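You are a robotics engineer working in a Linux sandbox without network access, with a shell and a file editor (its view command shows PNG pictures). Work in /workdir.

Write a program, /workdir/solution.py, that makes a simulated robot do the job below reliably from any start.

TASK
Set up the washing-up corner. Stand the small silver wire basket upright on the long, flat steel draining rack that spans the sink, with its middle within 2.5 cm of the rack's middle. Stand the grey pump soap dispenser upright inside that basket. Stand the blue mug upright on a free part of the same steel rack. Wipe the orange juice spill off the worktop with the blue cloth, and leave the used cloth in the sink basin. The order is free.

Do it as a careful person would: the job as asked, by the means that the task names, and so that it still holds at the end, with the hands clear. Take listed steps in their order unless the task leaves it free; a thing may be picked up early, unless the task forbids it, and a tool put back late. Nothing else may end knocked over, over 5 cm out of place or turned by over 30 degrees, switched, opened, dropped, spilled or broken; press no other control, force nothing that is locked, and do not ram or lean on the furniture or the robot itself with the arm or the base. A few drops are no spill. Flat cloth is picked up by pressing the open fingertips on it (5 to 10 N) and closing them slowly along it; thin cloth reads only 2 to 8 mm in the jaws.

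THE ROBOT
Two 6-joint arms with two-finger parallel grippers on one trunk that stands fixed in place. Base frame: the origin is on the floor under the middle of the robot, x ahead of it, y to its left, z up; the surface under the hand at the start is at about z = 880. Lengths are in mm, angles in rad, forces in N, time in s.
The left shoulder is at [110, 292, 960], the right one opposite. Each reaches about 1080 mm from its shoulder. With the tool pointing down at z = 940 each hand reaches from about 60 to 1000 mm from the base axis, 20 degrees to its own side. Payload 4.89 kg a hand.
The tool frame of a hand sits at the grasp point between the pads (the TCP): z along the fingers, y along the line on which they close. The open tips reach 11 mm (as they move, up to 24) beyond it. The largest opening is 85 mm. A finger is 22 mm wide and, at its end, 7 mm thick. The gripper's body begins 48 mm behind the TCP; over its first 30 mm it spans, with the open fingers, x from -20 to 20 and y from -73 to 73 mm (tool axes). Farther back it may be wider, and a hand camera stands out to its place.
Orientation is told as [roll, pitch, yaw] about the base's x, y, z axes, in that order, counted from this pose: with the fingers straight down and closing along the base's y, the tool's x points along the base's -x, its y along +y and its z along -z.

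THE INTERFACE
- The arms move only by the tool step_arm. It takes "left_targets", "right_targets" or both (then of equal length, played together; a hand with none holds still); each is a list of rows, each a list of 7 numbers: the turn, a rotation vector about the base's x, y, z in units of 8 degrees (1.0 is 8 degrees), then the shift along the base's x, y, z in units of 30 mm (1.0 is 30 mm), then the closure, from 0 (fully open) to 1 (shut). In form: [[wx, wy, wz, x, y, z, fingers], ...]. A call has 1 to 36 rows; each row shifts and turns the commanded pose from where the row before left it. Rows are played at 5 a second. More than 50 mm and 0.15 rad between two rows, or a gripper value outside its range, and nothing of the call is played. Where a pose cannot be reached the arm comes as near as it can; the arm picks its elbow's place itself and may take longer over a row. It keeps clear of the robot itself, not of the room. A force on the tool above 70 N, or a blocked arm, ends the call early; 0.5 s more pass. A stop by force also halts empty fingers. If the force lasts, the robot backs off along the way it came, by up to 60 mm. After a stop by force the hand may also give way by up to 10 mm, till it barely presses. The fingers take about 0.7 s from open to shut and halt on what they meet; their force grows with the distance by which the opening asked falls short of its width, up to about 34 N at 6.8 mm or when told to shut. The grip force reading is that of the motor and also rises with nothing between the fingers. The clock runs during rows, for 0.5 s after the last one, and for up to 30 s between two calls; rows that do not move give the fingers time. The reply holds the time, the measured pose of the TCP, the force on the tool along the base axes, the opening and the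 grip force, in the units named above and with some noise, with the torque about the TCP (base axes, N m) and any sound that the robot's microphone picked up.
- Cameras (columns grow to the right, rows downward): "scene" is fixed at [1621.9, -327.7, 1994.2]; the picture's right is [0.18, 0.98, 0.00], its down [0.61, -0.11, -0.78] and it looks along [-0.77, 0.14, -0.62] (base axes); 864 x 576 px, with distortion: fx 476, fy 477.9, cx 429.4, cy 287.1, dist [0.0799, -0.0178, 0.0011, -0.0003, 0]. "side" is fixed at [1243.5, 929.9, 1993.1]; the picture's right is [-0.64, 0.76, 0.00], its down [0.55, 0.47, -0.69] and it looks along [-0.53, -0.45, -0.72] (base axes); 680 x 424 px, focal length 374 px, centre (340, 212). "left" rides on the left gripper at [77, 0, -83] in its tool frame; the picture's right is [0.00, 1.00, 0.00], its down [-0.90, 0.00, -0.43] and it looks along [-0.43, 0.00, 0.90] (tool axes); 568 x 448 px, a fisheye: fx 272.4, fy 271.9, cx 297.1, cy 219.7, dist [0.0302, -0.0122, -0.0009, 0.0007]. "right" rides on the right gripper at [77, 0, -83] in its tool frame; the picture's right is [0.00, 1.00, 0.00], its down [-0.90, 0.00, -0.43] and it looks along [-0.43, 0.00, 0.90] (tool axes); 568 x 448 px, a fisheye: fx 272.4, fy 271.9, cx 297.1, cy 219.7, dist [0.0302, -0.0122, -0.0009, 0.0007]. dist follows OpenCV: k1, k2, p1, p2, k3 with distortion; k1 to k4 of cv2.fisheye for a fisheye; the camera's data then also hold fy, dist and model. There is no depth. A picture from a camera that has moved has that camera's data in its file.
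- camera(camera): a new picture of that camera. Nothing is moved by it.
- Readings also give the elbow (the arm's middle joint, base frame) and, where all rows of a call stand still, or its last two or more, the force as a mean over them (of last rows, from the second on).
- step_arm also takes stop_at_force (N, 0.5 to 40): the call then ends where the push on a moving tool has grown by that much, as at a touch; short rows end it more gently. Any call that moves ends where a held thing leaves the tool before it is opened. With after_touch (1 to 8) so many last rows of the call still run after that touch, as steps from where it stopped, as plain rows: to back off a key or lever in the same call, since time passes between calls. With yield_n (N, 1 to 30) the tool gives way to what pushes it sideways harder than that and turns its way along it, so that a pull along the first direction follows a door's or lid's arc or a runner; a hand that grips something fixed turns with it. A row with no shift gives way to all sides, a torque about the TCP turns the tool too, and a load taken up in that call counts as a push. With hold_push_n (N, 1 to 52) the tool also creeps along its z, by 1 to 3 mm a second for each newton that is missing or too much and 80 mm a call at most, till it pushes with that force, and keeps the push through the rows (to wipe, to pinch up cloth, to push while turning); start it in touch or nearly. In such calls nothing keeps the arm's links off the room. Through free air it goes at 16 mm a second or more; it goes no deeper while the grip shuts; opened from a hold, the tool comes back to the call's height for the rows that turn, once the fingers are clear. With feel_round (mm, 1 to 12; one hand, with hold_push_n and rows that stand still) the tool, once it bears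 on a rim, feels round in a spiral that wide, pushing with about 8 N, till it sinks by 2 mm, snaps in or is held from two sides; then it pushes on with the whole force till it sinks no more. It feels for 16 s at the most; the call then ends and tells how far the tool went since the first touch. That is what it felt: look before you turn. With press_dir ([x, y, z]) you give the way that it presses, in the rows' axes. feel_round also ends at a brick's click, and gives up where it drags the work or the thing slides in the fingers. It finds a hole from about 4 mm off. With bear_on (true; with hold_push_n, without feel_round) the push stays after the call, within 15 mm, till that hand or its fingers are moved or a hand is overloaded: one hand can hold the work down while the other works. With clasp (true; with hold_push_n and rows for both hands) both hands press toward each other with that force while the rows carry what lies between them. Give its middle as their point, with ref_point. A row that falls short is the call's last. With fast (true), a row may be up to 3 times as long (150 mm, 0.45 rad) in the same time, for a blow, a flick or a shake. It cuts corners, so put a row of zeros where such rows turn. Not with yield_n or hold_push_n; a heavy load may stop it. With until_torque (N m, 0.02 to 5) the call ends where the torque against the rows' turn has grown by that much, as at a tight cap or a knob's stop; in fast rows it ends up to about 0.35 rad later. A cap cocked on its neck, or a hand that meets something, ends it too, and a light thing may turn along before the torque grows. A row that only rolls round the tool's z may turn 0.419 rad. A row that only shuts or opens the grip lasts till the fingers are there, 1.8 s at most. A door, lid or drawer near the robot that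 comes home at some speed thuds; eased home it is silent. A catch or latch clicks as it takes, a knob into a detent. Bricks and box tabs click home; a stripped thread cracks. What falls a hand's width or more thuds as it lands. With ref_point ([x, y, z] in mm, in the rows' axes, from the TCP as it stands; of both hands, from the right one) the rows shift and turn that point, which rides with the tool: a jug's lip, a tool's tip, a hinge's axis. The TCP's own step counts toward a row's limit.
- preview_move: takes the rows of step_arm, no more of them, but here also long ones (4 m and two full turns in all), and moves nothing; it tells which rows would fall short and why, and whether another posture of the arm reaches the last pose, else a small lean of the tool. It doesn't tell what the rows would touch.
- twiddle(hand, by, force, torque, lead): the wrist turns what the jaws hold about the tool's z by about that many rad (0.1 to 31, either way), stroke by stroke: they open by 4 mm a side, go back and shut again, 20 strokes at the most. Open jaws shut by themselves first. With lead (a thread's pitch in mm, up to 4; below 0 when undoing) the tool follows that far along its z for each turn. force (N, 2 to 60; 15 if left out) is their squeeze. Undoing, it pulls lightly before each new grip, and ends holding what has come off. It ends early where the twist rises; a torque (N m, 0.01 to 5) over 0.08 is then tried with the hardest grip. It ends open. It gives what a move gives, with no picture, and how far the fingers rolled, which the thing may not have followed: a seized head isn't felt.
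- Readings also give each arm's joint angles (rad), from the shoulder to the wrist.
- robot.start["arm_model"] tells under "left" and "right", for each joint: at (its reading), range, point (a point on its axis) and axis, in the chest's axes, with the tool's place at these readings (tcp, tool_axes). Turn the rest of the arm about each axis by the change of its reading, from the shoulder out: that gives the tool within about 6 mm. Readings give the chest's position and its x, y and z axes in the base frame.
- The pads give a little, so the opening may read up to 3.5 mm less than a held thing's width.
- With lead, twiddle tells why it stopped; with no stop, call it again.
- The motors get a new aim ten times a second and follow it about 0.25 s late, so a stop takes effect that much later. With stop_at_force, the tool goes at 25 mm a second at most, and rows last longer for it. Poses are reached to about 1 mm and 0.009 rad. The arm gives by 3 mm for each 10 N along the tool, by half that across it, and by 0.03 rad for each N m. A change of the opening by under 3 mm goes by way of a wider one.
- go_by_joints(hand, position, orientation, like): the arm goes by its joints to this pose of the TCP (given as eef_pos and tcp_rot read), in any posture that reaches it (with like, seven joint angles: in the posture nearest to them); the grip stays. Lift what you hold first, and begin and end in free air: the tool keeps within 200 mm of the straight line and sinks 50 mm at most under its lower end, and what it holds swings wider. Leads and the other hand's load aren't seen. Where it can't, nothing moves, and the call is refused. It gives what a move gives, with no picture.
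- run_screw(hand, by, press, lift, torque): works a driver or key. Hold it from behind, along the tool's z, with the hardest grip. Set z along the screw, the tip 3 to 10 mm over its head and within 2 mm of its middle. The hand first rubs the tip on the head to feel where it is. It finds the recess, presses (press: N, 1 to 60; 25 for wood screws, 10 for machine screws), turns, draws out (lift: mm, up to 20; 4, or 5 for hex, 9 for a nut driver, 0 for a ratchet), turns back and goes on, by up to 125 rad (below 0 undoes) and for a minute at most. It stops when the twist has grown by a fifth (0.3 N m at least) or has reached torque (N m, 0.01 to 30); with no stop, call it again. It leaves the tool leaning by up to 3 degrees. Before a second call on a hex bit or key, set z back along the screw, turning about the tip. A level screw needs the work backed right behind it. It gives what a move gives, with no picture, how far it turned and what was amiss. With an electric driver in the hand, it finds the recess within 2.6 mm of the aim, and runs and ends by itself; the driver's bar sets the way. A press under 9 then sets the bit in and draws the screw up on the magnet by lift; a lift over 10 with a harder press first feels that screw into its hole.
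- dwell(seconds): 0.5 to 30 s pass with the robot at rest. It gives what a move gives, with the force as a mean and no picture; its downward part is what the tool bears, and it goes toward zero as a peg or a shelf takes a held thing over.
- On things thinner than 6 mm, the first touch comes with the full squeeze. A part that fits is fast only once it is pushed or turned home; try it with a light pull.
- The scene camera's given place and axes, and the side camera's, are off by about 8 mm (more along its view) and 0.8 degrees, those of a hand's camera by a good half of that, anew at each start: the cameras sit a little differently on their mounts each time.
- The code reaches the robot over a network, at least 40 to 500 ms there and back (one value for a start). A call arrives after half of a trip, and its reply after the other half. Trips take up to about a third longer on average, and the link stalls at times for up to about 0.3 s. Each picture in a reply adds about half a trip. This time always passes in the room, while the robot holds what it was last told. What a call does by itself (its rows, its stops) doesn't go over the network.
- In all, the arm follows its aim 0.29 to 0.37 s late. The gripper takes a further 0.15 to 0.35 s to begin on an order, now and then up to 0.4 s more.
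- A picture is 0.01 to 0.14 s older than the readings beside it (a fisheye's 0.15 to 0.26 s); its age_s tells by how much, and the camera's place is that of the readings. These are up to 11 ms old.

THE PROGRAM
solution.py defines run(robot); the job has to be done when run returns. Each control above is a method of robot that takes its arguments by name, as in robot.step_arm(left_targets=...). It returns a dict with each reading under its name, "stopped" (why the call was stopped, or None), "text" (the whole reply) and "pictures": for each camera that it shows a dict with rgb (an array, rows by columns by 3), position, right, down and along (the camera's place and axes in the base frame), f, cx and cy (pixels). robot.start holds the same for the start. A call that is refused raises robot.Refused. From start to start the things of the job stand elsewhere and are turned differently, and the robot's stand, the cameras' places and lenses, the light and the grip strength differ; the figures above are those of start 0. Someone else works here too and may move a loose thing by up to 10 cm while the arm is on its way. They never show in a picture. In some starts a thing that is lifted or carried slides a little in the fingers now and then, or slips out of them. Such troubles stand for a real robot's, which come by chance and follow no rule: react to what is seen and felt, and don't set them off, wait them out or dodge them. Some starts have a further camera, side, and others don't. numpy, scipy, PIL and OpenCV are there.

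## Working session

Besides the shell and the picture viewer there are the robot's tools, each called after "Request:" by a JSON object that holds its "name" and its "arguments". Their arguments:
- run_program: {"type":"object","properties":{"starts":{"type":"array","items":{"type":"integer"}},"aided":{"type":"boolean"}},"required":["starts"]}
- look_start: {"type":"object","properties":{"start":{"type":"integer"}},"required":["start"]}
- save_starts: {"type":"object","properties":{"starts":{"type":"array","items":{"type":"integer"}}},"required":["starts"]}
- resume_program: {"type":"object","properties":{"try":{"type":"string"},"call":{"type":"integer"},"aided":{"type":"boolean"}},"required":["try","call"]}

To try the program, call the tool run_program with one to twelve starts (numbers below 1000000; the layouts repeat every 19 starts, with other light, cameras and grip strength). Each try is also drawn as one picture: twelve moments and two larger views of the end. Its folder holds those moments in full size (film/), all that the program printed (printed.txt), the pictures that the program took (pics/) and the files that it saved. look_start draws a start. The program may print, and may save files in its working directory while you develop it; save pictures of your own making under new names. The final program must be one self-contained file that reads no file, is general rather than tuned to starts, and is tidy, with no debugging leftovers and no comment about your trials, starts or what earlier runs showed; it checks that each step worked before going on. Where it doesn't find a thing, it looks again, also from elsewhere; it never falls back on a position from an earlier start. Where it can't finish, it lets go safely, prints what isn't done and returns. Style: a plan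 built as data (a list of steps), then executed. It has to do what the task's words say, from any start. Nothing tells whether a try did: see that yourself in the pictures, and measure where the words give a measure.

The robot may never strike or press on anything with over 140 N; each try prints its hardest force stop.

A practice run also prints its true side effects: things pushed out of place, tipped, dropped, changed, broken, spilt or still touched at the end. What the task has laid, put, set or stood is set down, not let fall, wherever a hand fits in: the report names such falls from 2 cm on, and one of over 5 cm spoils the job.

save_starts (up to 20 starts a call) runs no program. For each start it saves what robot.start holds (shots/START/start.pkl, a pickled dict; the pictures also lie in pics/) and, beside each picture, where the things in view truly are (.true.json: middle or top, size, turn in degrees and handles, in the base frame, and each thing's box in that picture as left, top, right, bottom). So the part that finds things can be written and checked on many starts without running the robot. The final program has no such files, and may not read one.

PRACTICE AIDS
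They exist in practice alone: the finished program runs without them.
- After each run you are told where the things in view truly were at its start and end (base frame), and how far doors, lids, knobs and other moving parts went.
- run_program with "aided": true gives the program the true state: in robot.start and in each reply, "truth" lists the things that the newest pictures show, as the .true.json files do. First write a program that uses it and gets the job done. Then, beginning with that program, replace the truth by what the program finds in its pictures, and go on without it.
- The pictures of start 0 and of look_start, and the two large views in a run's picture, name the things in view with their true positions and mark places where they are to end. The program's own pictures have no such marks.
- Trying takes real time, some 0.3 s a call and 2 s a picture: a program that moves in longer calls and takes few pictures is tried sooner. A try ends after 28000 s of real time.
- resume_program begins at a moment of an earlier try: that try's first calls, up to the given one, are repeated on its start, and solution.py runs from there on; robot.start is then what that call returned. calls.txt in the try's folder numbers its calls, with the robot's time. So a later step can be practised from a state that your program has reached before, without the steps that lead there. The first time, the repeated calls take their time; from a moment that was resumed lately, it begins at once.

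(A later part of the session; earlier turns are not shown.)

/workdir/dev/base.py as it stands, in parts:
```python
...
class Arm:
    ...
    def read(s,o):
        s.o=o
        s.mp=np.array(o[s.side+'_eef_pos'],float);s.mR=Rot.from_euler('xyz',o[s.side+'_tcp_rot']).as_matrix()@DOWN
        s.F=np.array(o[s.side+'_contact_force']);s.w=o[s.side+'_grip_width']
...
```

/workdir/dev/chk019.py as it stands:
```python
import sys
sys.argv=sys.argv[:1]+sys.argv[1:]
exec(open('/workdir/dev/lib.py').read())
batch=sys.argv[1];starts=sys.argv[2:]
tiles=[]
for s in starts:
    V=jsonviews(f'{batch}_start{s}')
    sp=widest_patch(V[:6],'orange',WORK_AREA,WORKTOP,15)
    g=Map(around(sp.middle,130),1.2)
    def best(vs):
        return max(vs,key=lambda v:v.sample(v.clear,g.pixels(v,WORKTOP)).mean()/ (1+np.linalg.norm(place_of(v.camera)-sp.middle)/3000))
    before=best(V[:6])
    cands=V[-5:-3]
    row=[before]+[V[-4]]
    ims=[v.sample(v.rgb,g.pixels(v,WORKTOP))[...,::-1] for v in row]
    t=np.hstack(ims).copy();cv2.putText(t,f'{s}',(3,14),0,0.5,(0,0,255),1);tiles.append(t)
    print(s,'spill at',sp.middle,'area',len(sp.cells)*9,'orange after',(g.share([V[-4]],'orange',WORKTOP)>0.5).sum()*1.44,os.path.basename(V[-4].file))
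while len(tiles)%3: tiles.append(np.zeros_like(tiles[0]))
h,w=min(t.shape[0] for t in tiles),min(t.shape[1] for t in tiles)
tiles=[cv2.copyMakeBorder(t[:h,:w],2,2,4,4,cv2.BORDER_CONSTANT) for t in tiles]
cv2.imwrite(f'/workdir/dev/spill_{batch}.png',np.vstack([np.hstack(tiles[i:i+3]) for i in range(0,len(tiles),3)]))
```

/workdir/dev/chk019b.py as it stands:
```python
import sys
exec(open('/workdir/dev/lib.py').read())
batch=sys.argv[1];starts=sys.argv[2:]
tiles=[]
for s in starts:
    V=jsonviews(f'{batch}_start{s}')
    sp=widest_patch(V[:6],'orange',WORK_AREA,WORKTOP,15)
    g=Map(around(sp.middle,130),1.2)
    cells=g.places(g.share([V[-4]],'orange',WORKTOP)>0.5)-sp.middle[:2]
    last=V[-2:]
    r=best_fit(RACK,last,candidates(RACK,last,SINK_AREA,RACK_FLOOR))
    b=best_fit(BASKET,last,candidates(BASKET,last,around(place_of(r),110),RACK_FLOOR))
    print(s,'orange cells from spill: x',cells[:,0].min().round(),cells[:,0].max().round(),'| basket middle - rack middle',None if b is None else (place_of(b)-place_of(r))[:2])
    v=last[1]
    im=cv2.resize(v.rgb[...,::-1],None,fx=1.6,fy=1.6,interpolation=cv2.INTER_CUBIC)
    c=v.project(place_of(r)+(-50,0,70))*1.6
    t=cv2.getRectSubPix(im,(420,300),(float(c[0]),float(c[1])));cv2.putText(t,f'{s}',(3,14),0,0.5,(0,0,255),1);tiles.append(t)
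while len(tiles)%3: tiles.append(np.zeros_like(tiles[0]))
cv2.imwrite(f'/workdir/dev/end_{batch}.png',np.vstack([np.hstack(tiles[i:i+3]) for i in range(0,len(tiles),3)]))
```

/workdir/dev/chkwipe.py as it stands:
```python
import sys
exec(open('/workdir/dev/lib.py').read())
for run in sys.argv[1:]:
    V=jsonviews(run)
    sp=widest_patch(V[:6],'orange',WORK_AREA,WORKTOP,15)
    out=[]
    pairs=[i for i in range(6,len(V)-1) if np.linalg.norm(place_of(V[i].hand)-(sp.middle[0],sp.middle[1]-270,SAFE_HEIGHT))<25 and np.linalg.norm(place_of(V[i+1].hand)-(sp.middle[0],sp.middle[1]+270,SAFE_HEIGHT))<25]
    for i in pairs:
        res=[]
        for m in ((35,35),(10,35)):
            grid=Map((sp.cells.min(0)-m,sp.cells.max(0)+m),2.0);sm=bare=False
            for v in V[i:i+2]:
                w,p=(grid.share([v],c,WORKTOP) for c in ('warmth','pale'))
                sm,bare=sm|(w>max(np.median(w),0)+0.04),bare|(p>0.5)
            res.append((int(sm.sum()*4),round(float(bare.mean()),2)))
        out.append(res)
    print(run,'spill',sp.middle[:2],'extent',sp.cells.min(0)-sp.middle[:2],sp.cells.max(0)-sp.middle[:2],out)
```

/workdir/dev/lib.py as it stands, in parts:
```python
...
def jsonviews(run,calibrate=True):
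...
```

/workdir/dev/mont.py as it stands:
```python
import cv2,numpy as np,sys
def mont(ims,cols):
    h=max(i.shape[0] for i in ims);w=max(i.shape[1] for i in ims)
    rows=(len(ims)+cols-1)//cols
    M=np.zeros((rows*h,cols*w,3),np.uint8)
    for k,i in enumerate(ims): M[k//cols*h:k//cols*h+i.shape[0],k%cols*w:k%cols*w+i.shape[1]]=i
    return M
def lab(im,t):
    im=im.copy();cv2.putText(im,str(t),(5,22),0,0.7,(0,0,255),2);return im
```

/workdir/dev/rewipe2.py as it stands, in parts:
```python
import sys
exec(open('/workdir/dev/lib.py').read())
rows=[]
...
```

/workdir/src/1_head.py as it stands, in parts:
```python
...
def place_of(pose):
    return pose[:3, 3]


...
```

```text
truly, at the end (base frame, mm): wire sponge basket top [722.0, 548.0, 854.0], turned 0.0 degrees; wire draining rack top [687.0, 545.0, 849.0], turned -90.0 degrees; soap dispenser middle [704.0, 548.0, 934.0], turned 0.0 degrees; mug middle [533.0, 536.0, 897.0], turned -39.0 degrees; dish cloth middle [569.0, 826.0, 703.0], its own corners [[511.0, 879.0, 685.0], [517.0, 824.0, 687.0], [600.0, 786.0, 688.0], [615.0, 834.0, 684.0]], 17% lying open; sink top [590.0, 880.0, 683.0], turned -90.0 degrees; soap pump middle [704.0, 544.0, 1048.0], slid to -0.0 (shut 0.0, open 12.0); pump collar middle [704.0, 548.0, 948.0], turned 0.0 degrees; outer shelf hook middle [837.0, 708.0, 1036.0], slid to 0.0 (shut 0.0, open -15.0); steel flask middle [867.0, 630.0, 1021.0], turned -89.0 degrees; inner shelf hook middle [837.0, 748.0, 1036.0], slid to 0.0 (shut 0.0, open -40.0); green spout cover middle [830.0, 846.0, 1057.0], turned to 175.9 degrees (shut 0.0, open 176.0); spout seal middle [878.0, 743.0, 1027.0], turned -90.0 degrees; sealing ring middle [885.0, 741.0, 1024.0], turned -90.0 degrees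; tap spout middle [774.0, 934.0, 1063.0], turned to 0.0 degrees (shut 0.0, open -50.0); flask lid with green cover middle [889.0, 845.0, 1044.0], turned -91.0 degrees
truly, parts that move: soap pump slides from 0 (shut) to 12 (open) mm: -0 at the start, -0 to -0 on the way, -0 at the end; spray bottle trigger turns from 0 (shut) to 20 (open) degrees: -0 at the start, -0 to -0 on the way, -0 at the end; yellow cover release button slides from 0 (shut) to 3 (open) mm: -0 at the start, -0 to -0 on the way, -0 at the end; yellow spout cover turns from 0 (shut) to 176 (open) degrees: -0 at the start, -0 to -0 on the way, -0 at the end; outer shelf hook slides from 0 (shut) to -15 (open) mm: 0 at the start, 0 to 0 on the way, 0 at the end; bottle holder slides from 0 (shut) to 350 (open) mm: 0.1 at the start, 0.1 to 0.1 on the way, 0.1 at the end; inner shelf hook slides from 0 (shut) to -40 (open) mm: 0 at the start, 0 to 0 on the way, 0 at the end; green spout cover turns from 0 (shut) to 176 (open) degrees: 175.9 at the start, 175.9 to 175.9 on the way, 175.9 at the end

start 246: the program ran to its end; ended at 430 s after 225 calls; force stops 0; side effects: none; picture: runs/029_start246/film.png
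truly, at the start (base frame, mm): wire sponge basket top [440.0, 133.0, 884.0], turned -90.0 degrees; wire draining rack top [787.0, 545.0, 849.0], turned -90.0 degrees; soap dispenser middle [470.0, 20.0, 959.0], turned -90.0 degrees; mug middle [868.0, 266.0, 927.0], turned -84.0 degrees; dish cloth middle [549.0, -184.0, 896.0], its own corners [[512.0, -139.0, 881.0], [479.0, -215.0, 881.0], [621.0, -233.0, 881.0], [625.0, -63.0, 892.0]], 29% lying open; sink top [690.0, 880.0, 683.0], turned -90.0 degrees; soap pump middle [466.0, 20.0, 1073.0], slid to -0.0 (shut 0.0, open 12.0); pump collar middle [470.0, 20.0, 973.0], turned -90.0 degrees; sponge middle [610.0, 350.0, 896.0]; bottle brush middle [653.0, 150.0, 912.0], turned -90.0 degrees; dish brush middle [657.0, -180.0, 900.0], turned -91.0 degrees; scouring pad middle [745.0, 245.0, 885.0], turned -86.0 degrees; side plate middle [790.0, 60.0, 890.0], turned -90.0 degrees
truly, at the end (base frame, mm): wire sponge basket top [821.0, 547.0, 854.0], turned 0.0 degrees; wire draining rack top [787.0, 545.0, 849.0], turned -90.0 degrees; soap dispenser middle [804.0, 549.0, 934.0], turned 0.0 degrees; mug middle [634.0, 534.0, 897.0], turned -42.0 degrees; dish cloth middle [676.0, 832.0, 703.0], its own corners [[624.0, 888.0, 685.0], [628.0, 828.0, 686.0], [697.0, 792.0, 683.0], [712.0, 829.0, 684.0]], 16% lying open; sink top [690.0, 880.0, 683.0], turned -90.0 degrees; soap pump middle [804.0, 545.0, 1048.0], slid to -0.0 (shut 0.0, open 12.0); pump collar middle [804.0, 549.0, 948.0], turned 0.0 degrees; outer shelf hook middle [937.0, 708.0, 1036.0], slid to 0.0 (shut 0.0, open -15.0); steel flask middle [967.0, 630.0, 1021.0], turned -89.0 degrees; inner shelf hook middle [937.0, 748.0, 1036.0], slid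 to 0.0 (shut 0.0, open -40.0); green spout cover middle [930.0, 846.0, 1057.0], turned to 175.9 degrees (shut 0.0, open 176.0); spout seal middle [978.0, 743.0, 1027.0], turned -90.0 degrees; sealing ring middle [985.0, 741.0, 1024.0], turned -90.0 degrees; tap spout middle [874.0, 934.0, 1063.0], turned to 0.0 degrees (shut 0.0, open -50.0); flask lid with green cover middle [989.0, 845.0, 1044.0], turned -91.0 degrees
truly, parts that move: soap pump slides from 0 (shut) to 12 (open) mm: -0 at the start, -0 to -0 on the way, -0 at the end; yellow cover release button slides from 0 (shut) to 3 (open) mm: -0 at the start, -0 to -0 on the way, -0 at the end; yellow spout cover turns from 0 (shut) to 176 (open) degrees: -0 at the start, -0 to -0 on the way, -0 at the end; outer shelf hook slides from 0 (shut) to -15 (open) mm: 0 at the start, 0 to 0 on the way, 0 at the end; spray bottle trigger turns from 0 (shut) to 20 (open) degrees: -0 at the start, -0 to -0 on the way, -0 at the end; inner shelf hook slides from 0 (shut) to -40 (open) mm: 0 at the start, 0 to 0 on the way, 0 at the end; bottle holder slides from 0 (shut) to 350 (open) mm: 0.1 at the start, 0.1 to 0.1 on the way, 0.1 at the end; green spout cover turns from 0 (shut) to 176 (open) degrees: 175.9 at the start, 175.9 to 175.9 on the way, 175.9 at the end

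start 247: the program ran to its end; ended at 395 s after 224 calls; force stops 0; side effects: none; picture: runs/029_start247/film.png
truly, at the start (base frame, mm): wire sponge basket top [288.0, 120.0, 884.0], turned -90.0 degrees; wire draining rack top [686.0, 545.0, 849.0], turned -90.0 degrees; soap dispenser middle [370.0, 20.0, 959.0], turned -90.0 degrees; mug middle [768.0, 245.0, 927.0], turned 88.0 degrees; dish cloth middle [449.0, -184.0, 896.0], its own corners [[412.0, -139.0, 881.0], [379.0, -215.0, 881.0], [521.0, -233.0, 881.0], [525.0, -63.0, 892.0]], 29% lying open; sink top [590.0, 880.0, 683.0], turned -90.0 degrees; soap pump middle [366.0, 20.0, 1073.0], slid to -0.0 (shut 0.0, open 12.0); pump collar middle [370.0, 20.0, 973.0], turned -90.0 degrees; sponge middle [510.0, 350.0, 896.0]; bottle brush middle [553.0, 150.0, 912.0], turned -90.0 degrees; dish brush middle [557.0, -180.0, 900.0], turned -91.0 degrees; side plate middle [690.0, 60.0, 890.0], turned -90.0 degrees; steel flask middle [867.0, 630.0, 1021.0], turned -89.0 degrees; scouring pad middle [645.0, 245.0, 885.0], turned -86.0 degrees; spray bottle trigger middle [879.0, 66.0, 1105.0], turned to -0.0 degrees (shut 0.0, open 20.0); outer shelf hook middle [836.0, 708.0, 1036.0], slid to 0.0 (shut 0.0, open -15.0)
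truly, at the end (base frame, mm): wire sponge basket top [719.0, 549.0, 854.0], turned 1.0 degrees; wire draining rack top [687.0, 545.0, 849.0], turned -90.0 degrees; soap dispenser middle [703.0, 550.0, 934.0], turned 1.0 degrees; mug middle [510.0, 558.0, 897.0], turned 132.0 degrees; dish cloth middle [573.0, 831.0, 704.0], its own corners [[513.0, 879.0, 685.0], [521.0, 824.0, 685.0], [610.0, 798.0, 683.0], [613.0, 836.0, 686.0]], 16% lying open; sink top [590.0, 880.0, 683.0], turned -90.0 degrees; soap pump middle [703.0, 546.0, 1048.0], slid to -0.0 (shut 0.0, open 12.0); pump collar middle [703.0, 550.0, 948.0], turned 1.0 degrees; outer shelf hook middle [836.0, 708.0, 1036.0], slid to 0.0 (shut 0.0, open -15.0); inner shelf hook middle [836.0, 748.0, 1036.0], slid to 0.0 (shut 0.0, open -40.0); steel flask middle [867.0, 630.0, 1021.0], turned -89.0 degrees; green spout cover middle [830.0, 847.0, 1057.0], turned to 175.9 degrees (shut 0.0, open 176.0); spout seal middle [878.0, 743.0, 1027.0], turned -90.0 degrees; sealing ring middle [884.0, 741.0, 1024.0], turned -90.0 degrees; tap spout middle [773.0, 934.0, 1063.0], turned to 0.0 degrees (shut 0.0, open -50.0); flask lid with green cover middle [889.0, 846.0, 1044.0], turned -91.0 degrees
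truly, parts that move: soap pump slides from 0 (shut) to 12 (open) mm: -0 at the start, -0 to -0 on the way, -0 at the end; spray bottle trigger turns from 0 (shut) to 20 (open) degrees: -0 at the start, -0 to -0 on the way, -0 at the end; outer shelf hook slides from 0 (shut) to -15 (open) mm: 0 at the start, 0 to 0 on the way, 0 at the end; inner shelf hook slides from 0 (shut) to -40 (open) mm: 0 at the start, 0 to 0 on the way, 0 at the end; yellow cover release button slides from 0 (shut) to 3 (open) mm: -0 at the start, -0 to -0 on the way, -0 at the end; yellow spout cover turns from 0 (shut) to 176 (open) degrees: -0 at the start, -0 to -0 on the way, -0 at the end; bottle holder slides from 0 (shut) to 350 (open) mm: 0.1 at the start, 0.1 to 0.1 on the way, 0.1 at the end; green spout cover turns from 0 (shut) to 176 (open) degrees: 175.9 at the start, 175.9 to 175.9 on the way, 175.9 at the end
```

```bash
cd /workdir; S=$(seq 236 247); python3 dev/chk019.py 029 $S; python3 dev/chk019b.py 029 $S; python3 dev/chkwipe.py $(cd runs; ls -d 029_*)
```

```text
236 spill at [378. 316. 880.] area 3690 orange after 732.9599999999999 255_left.png
237 spill at [378. 313. 880.] area 3681 orange after 738.72 264_left.png
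238 spill at [378. 313. 880.] area 3726 orange after 695.52 237_left.png
239 spill at [378. 319. 880.] area 3456 orange after 394.56 249_left.png
240 spill at [381. 313. 880.] area 3735 orange after 600.48 243_left.png
241 spill at [378. 316. 880.] area 3645 orange after 416.15999999999997 239_left.png
242 spill at [378. 265. 880.] area 3510 orange after 334.08 325_left.png
243 spill at [378. 313. 880.] area 3663 orange after 794.88 244_left.png
244 spill at [378. 313. 880.] area 3645 orange after 416.15999999999997 282_left.png
245 spill at [381. 313. 880.] area 3753 orange after 568.8 247_left.png
246 spill at [480. 316. 880.] area 3897 orange after 833.76 241_left.png
247 spill at [378. 313. 880.] area 3816 orange after 483.84 240_left.png
236 orange cells from spill: x 97.0 129.0 | basket middle - rack middle [-2.3 -0.3]
237 orange cells from spill: x 97.0 129.0 | basket middle - rack middle [-0.5  0.1]
238 orange cells from spill: x 96.0 129.0 | basket middle - rack middle [0.7 1.2]
239 orange cells from spill: x 98.0 129.0 | basket middle - rack middle [-0.8  0.3]
240 orange cells from spill: x 96.0 129.0 | basket middle - rack middle [-2.1  1.5]
241 orange cells from spill: x 98.0 129.0 | basket middle - rack middle [-0.4  0.9]
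242 orange cells from spill: x 98.0 129.0 | basket middle - rack middle [-9.3  0.1]
243 orange cells from spill: x 98.0 129.0 | basket middle - rack middle [-0.4  1.4]
244 orange cells from spill: x 97.0 129.0 | basket middle - rack middle [-0.9  0.9]
245 orange cells from spill: x 94.0 129.0 | basket middle - rack middle [0.9 1.3]
246 orange cells from spill: x 94.0 129.0 | basket middle - rack middle [0.  1.4]
247 orange cells from spill: x 96.0 129.0 | basket middle - rack middle [-2.   1.7]
029_start236 spill [378. 316.] extent [-30. -48.] [30. 30.] [[(0, 1.0), (0, 1.0)]]
029_start237 spill [378. 313.] extent [-30. -45.] [30. 36.] [[(0, 1.0), (0, 1.0)]]
029_start238 spill [378. 313.] extent [-33. -45.] [30. 33.] [[(0, 1.0), (0, 1.0)]]
029_start239 spill [378. 319.] extent [-30. -48.] [30. 30.] [[(0, 1.0), (0, 1.0)]]
029_start240 spill [381. 313.] extent [-33. -45.] [27. 36.] [[(0, 1.0), (0, 1.0)]]
029_start241 spill [378. 316.] extent [-30. -45.] [30. 33.] [[(0, 1.0), (0, 1.0)]]
029_start242 spill [378. 265.] extent [-30. -45.] [30. 33.] [[(0, 1.0), (0, 1.0)]]
029_start243 spill [378. 313.] extent [-30. -45.] [30. 33.] [[(0, 1.0), (0, 1.0)]]
029_start244 spill [378. 313.] extent [-30. -42.] [30. 36.] [[(0, 1.0), (0, 1.0)]]
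029_start245 spill [381. 313.] extent [-33. -42.] [30. 36.] [[(0, 1.0), (0, 1.0)]]
029_start246 spill [480. 316.] extent [-33. -48.] [30. 33.] [[(0, 1.0), (0, 1.0)]]
029_start247 spill [378. 313.] extent [-33. -45.] [30. 36.] [[(0, 1.0), (0, 1.0)]]
```

View /workdir/dev/spill_029.png

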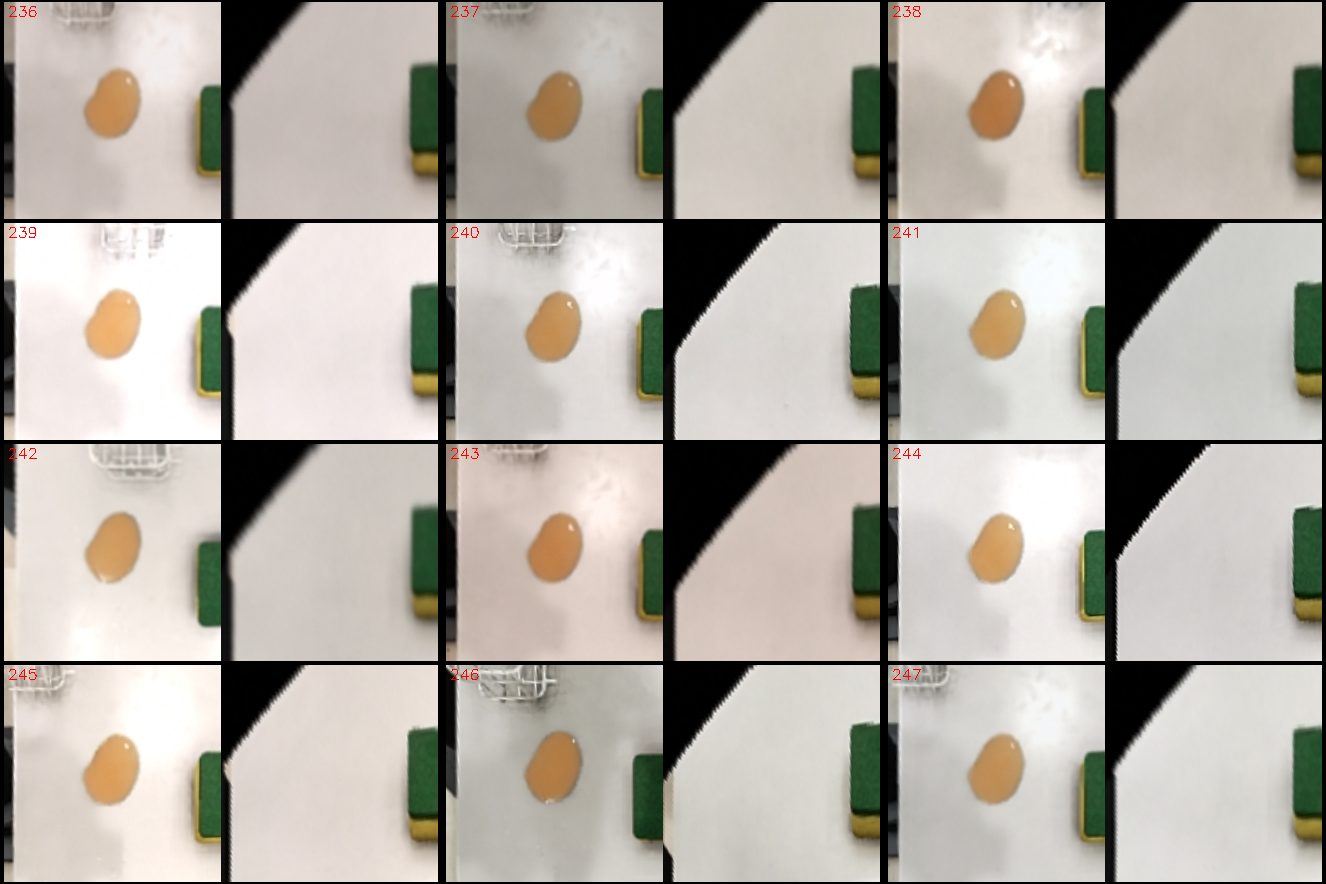

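View /workdir/dev/end_029.png

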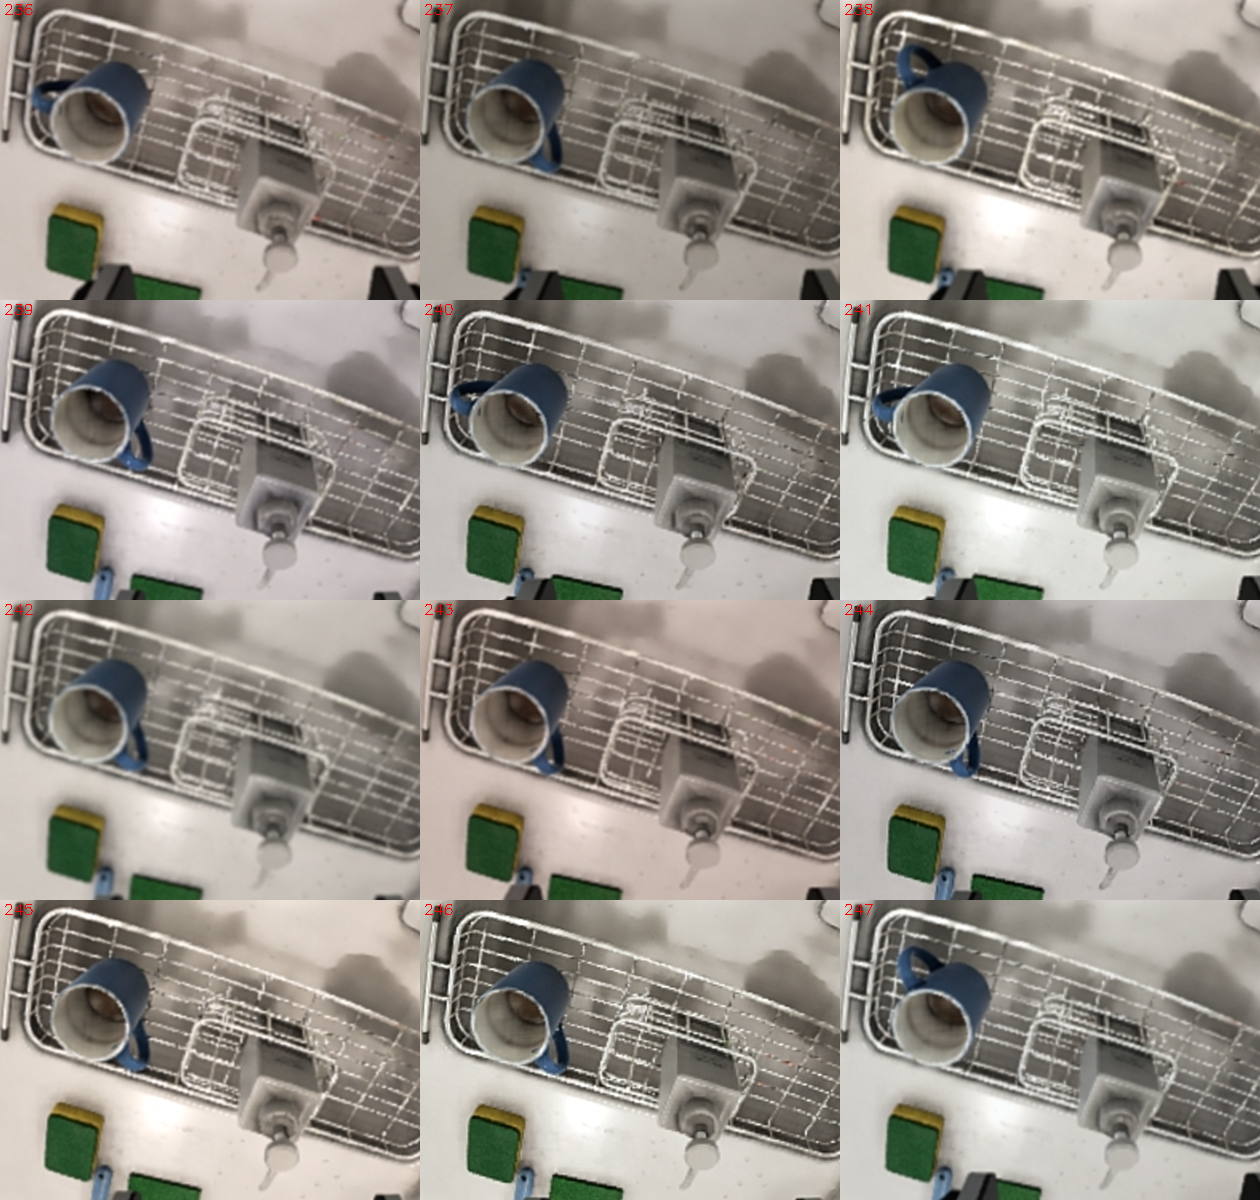

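```bash
cd /workdir; python3 - <<'E'
exec(open('/workdir/dev/lib.py').read())
start={236:(841,364),237:(770,302),242:(809,341),244:(883,384)}
rows=[]
for s,xy in start.items():
    V=jsonviews(f'029_start{s}')
    idx=[i for i,v in enumerate(V) if i>5 and np.linalg.norm(place_of(v.hand)[:2]-xy)<150 and place_of(v.hand)[2]<1130]
    # views from the first close approach to the mug on
    first=[i for i in idx if abs(place_of(V[i].hand)[1]-xy[1])<70]
    sel=list(range(first[0],min(first[-1]+2,len(V))))
    print(s,[(os.path.basename(V[i].file)[:3],tuple(place_of(V[i].hand).round().astype(int).tolist())) for i in sel])
    ims=[]
    for i in sel:
        im=cv2.resize(V[i].rgb[...,::-1],(190,150),interpolation=cv2.INTER_AREA);cv2.putText(im,f'{s} {os.path.basename(V[i].file)[:3]}',(3,12),0,0.42,(0,0,255),1);ims.append(im)
    while len(ims)%8: ims.append(np.zeros_like(ims[0]))
    rows+=[np.hstack(ims[k:k+8]) for k in range(0,len(ims),8)]
cv2.imwrite('/workdir/dev/mugs_029.png',np.vstack(rows))
E
```

```text
236 [('157', (856, 364, 1015)), ('164', (820, 363, 1212)), ('168', (821, 466, 1227)), ('175', (776, 369, 1015)), ('178', (776, 371, 991)), ('184', (776, 370, 1024)), ('188', (409, 414, 1025))]
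237 [('156', (770, 319, 1014)), ('158', (768, 320, 993)), ('175', (733, 322, 1213)), ('179', (734, 421, 1228)), ('186', (767, 343, 1015)), ('188', (769, 343, 993)), ('194', (770, 343, 1024)), ('197', (406, 417, 1027))]
242 [('160', (792, 343, 1015)), ('162', (791, 343, 992)), ('170', (792, 346, 1026)), ('174', (792, 345, 983)), ('182', (758, 343, 1219)), ('186', (752, 441, 1234)), ('193', (787, 348, 1015)), ('200', (753, 343, 1218)), ('204', (748, 441, 1234)), ('211', (727, 326, 1017)), ('213', (726, 327, 992)), ('220', (728, 327, 1025)), ('223', (726, 327, 975)), ('233', (690, 324, 1219)), ('237', (686, 424, 1234)), ('244', (723, 326, 1014)), ('246', (722, 329, 991)), ('253', (722, 327, 1025)), ('256', (417, 365, 1023))]
244 [('168', (867, 412, 1012)), ('170', (871, 408, 990)), ('175', (882, 401, 1025)), ('179', (882, 401, 987)), ('190', (740, 403, 1241)), ('195', (751, 537, 1250)), ('201', (857, 425, 1005)), ('203', (866, 417, 985)), ('210', (888, 404, 1024)), ('214', (412, 413, 1021))]
```

View /workdir/dev/mugs_029.png

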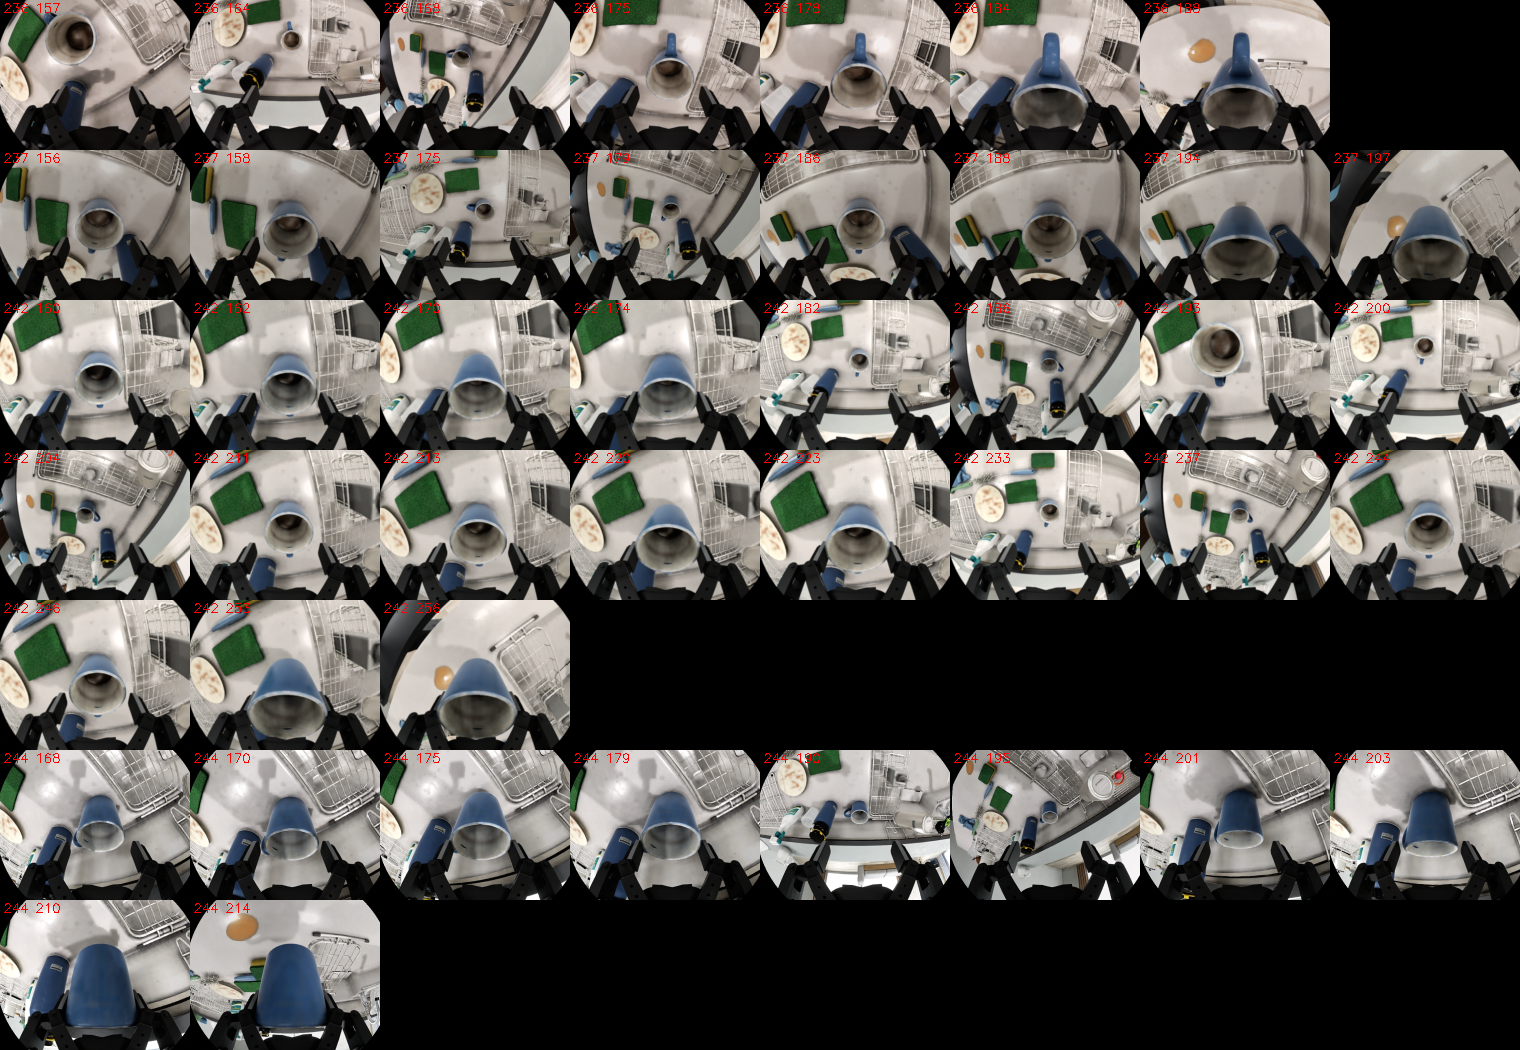

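```bash
cd /workdir; diff solution.py dev/solution_028.py && echo "same as tested build"; grep -nE "open\(|pickle|json|imwrite|imread|truth|np\.(save|load)|TODO|debug|trial|start [0-9]" solution.py; echo "--- prints/imports"; grep -nE "print\(|^import|^from" solution.py; python3 -m pyflakes solution.py 2>&1 | head
```

```text
same as tested build
--- prints/imports
9:from dataclasses import dataclass
10:from functools import cached_property
11:from itertools import combinations, dropwhile, product
13:import cv2
14:import numpy as np
15:from scipy import ndimage
16:from scipy.optimize import least_squares
17:from scipy.spatial.transform import Rotation
1143:                print(f'{self.text}: {setback}')
1288:            print(f'Not done: {step.text}')
python3.13: No module named pyflakes
```

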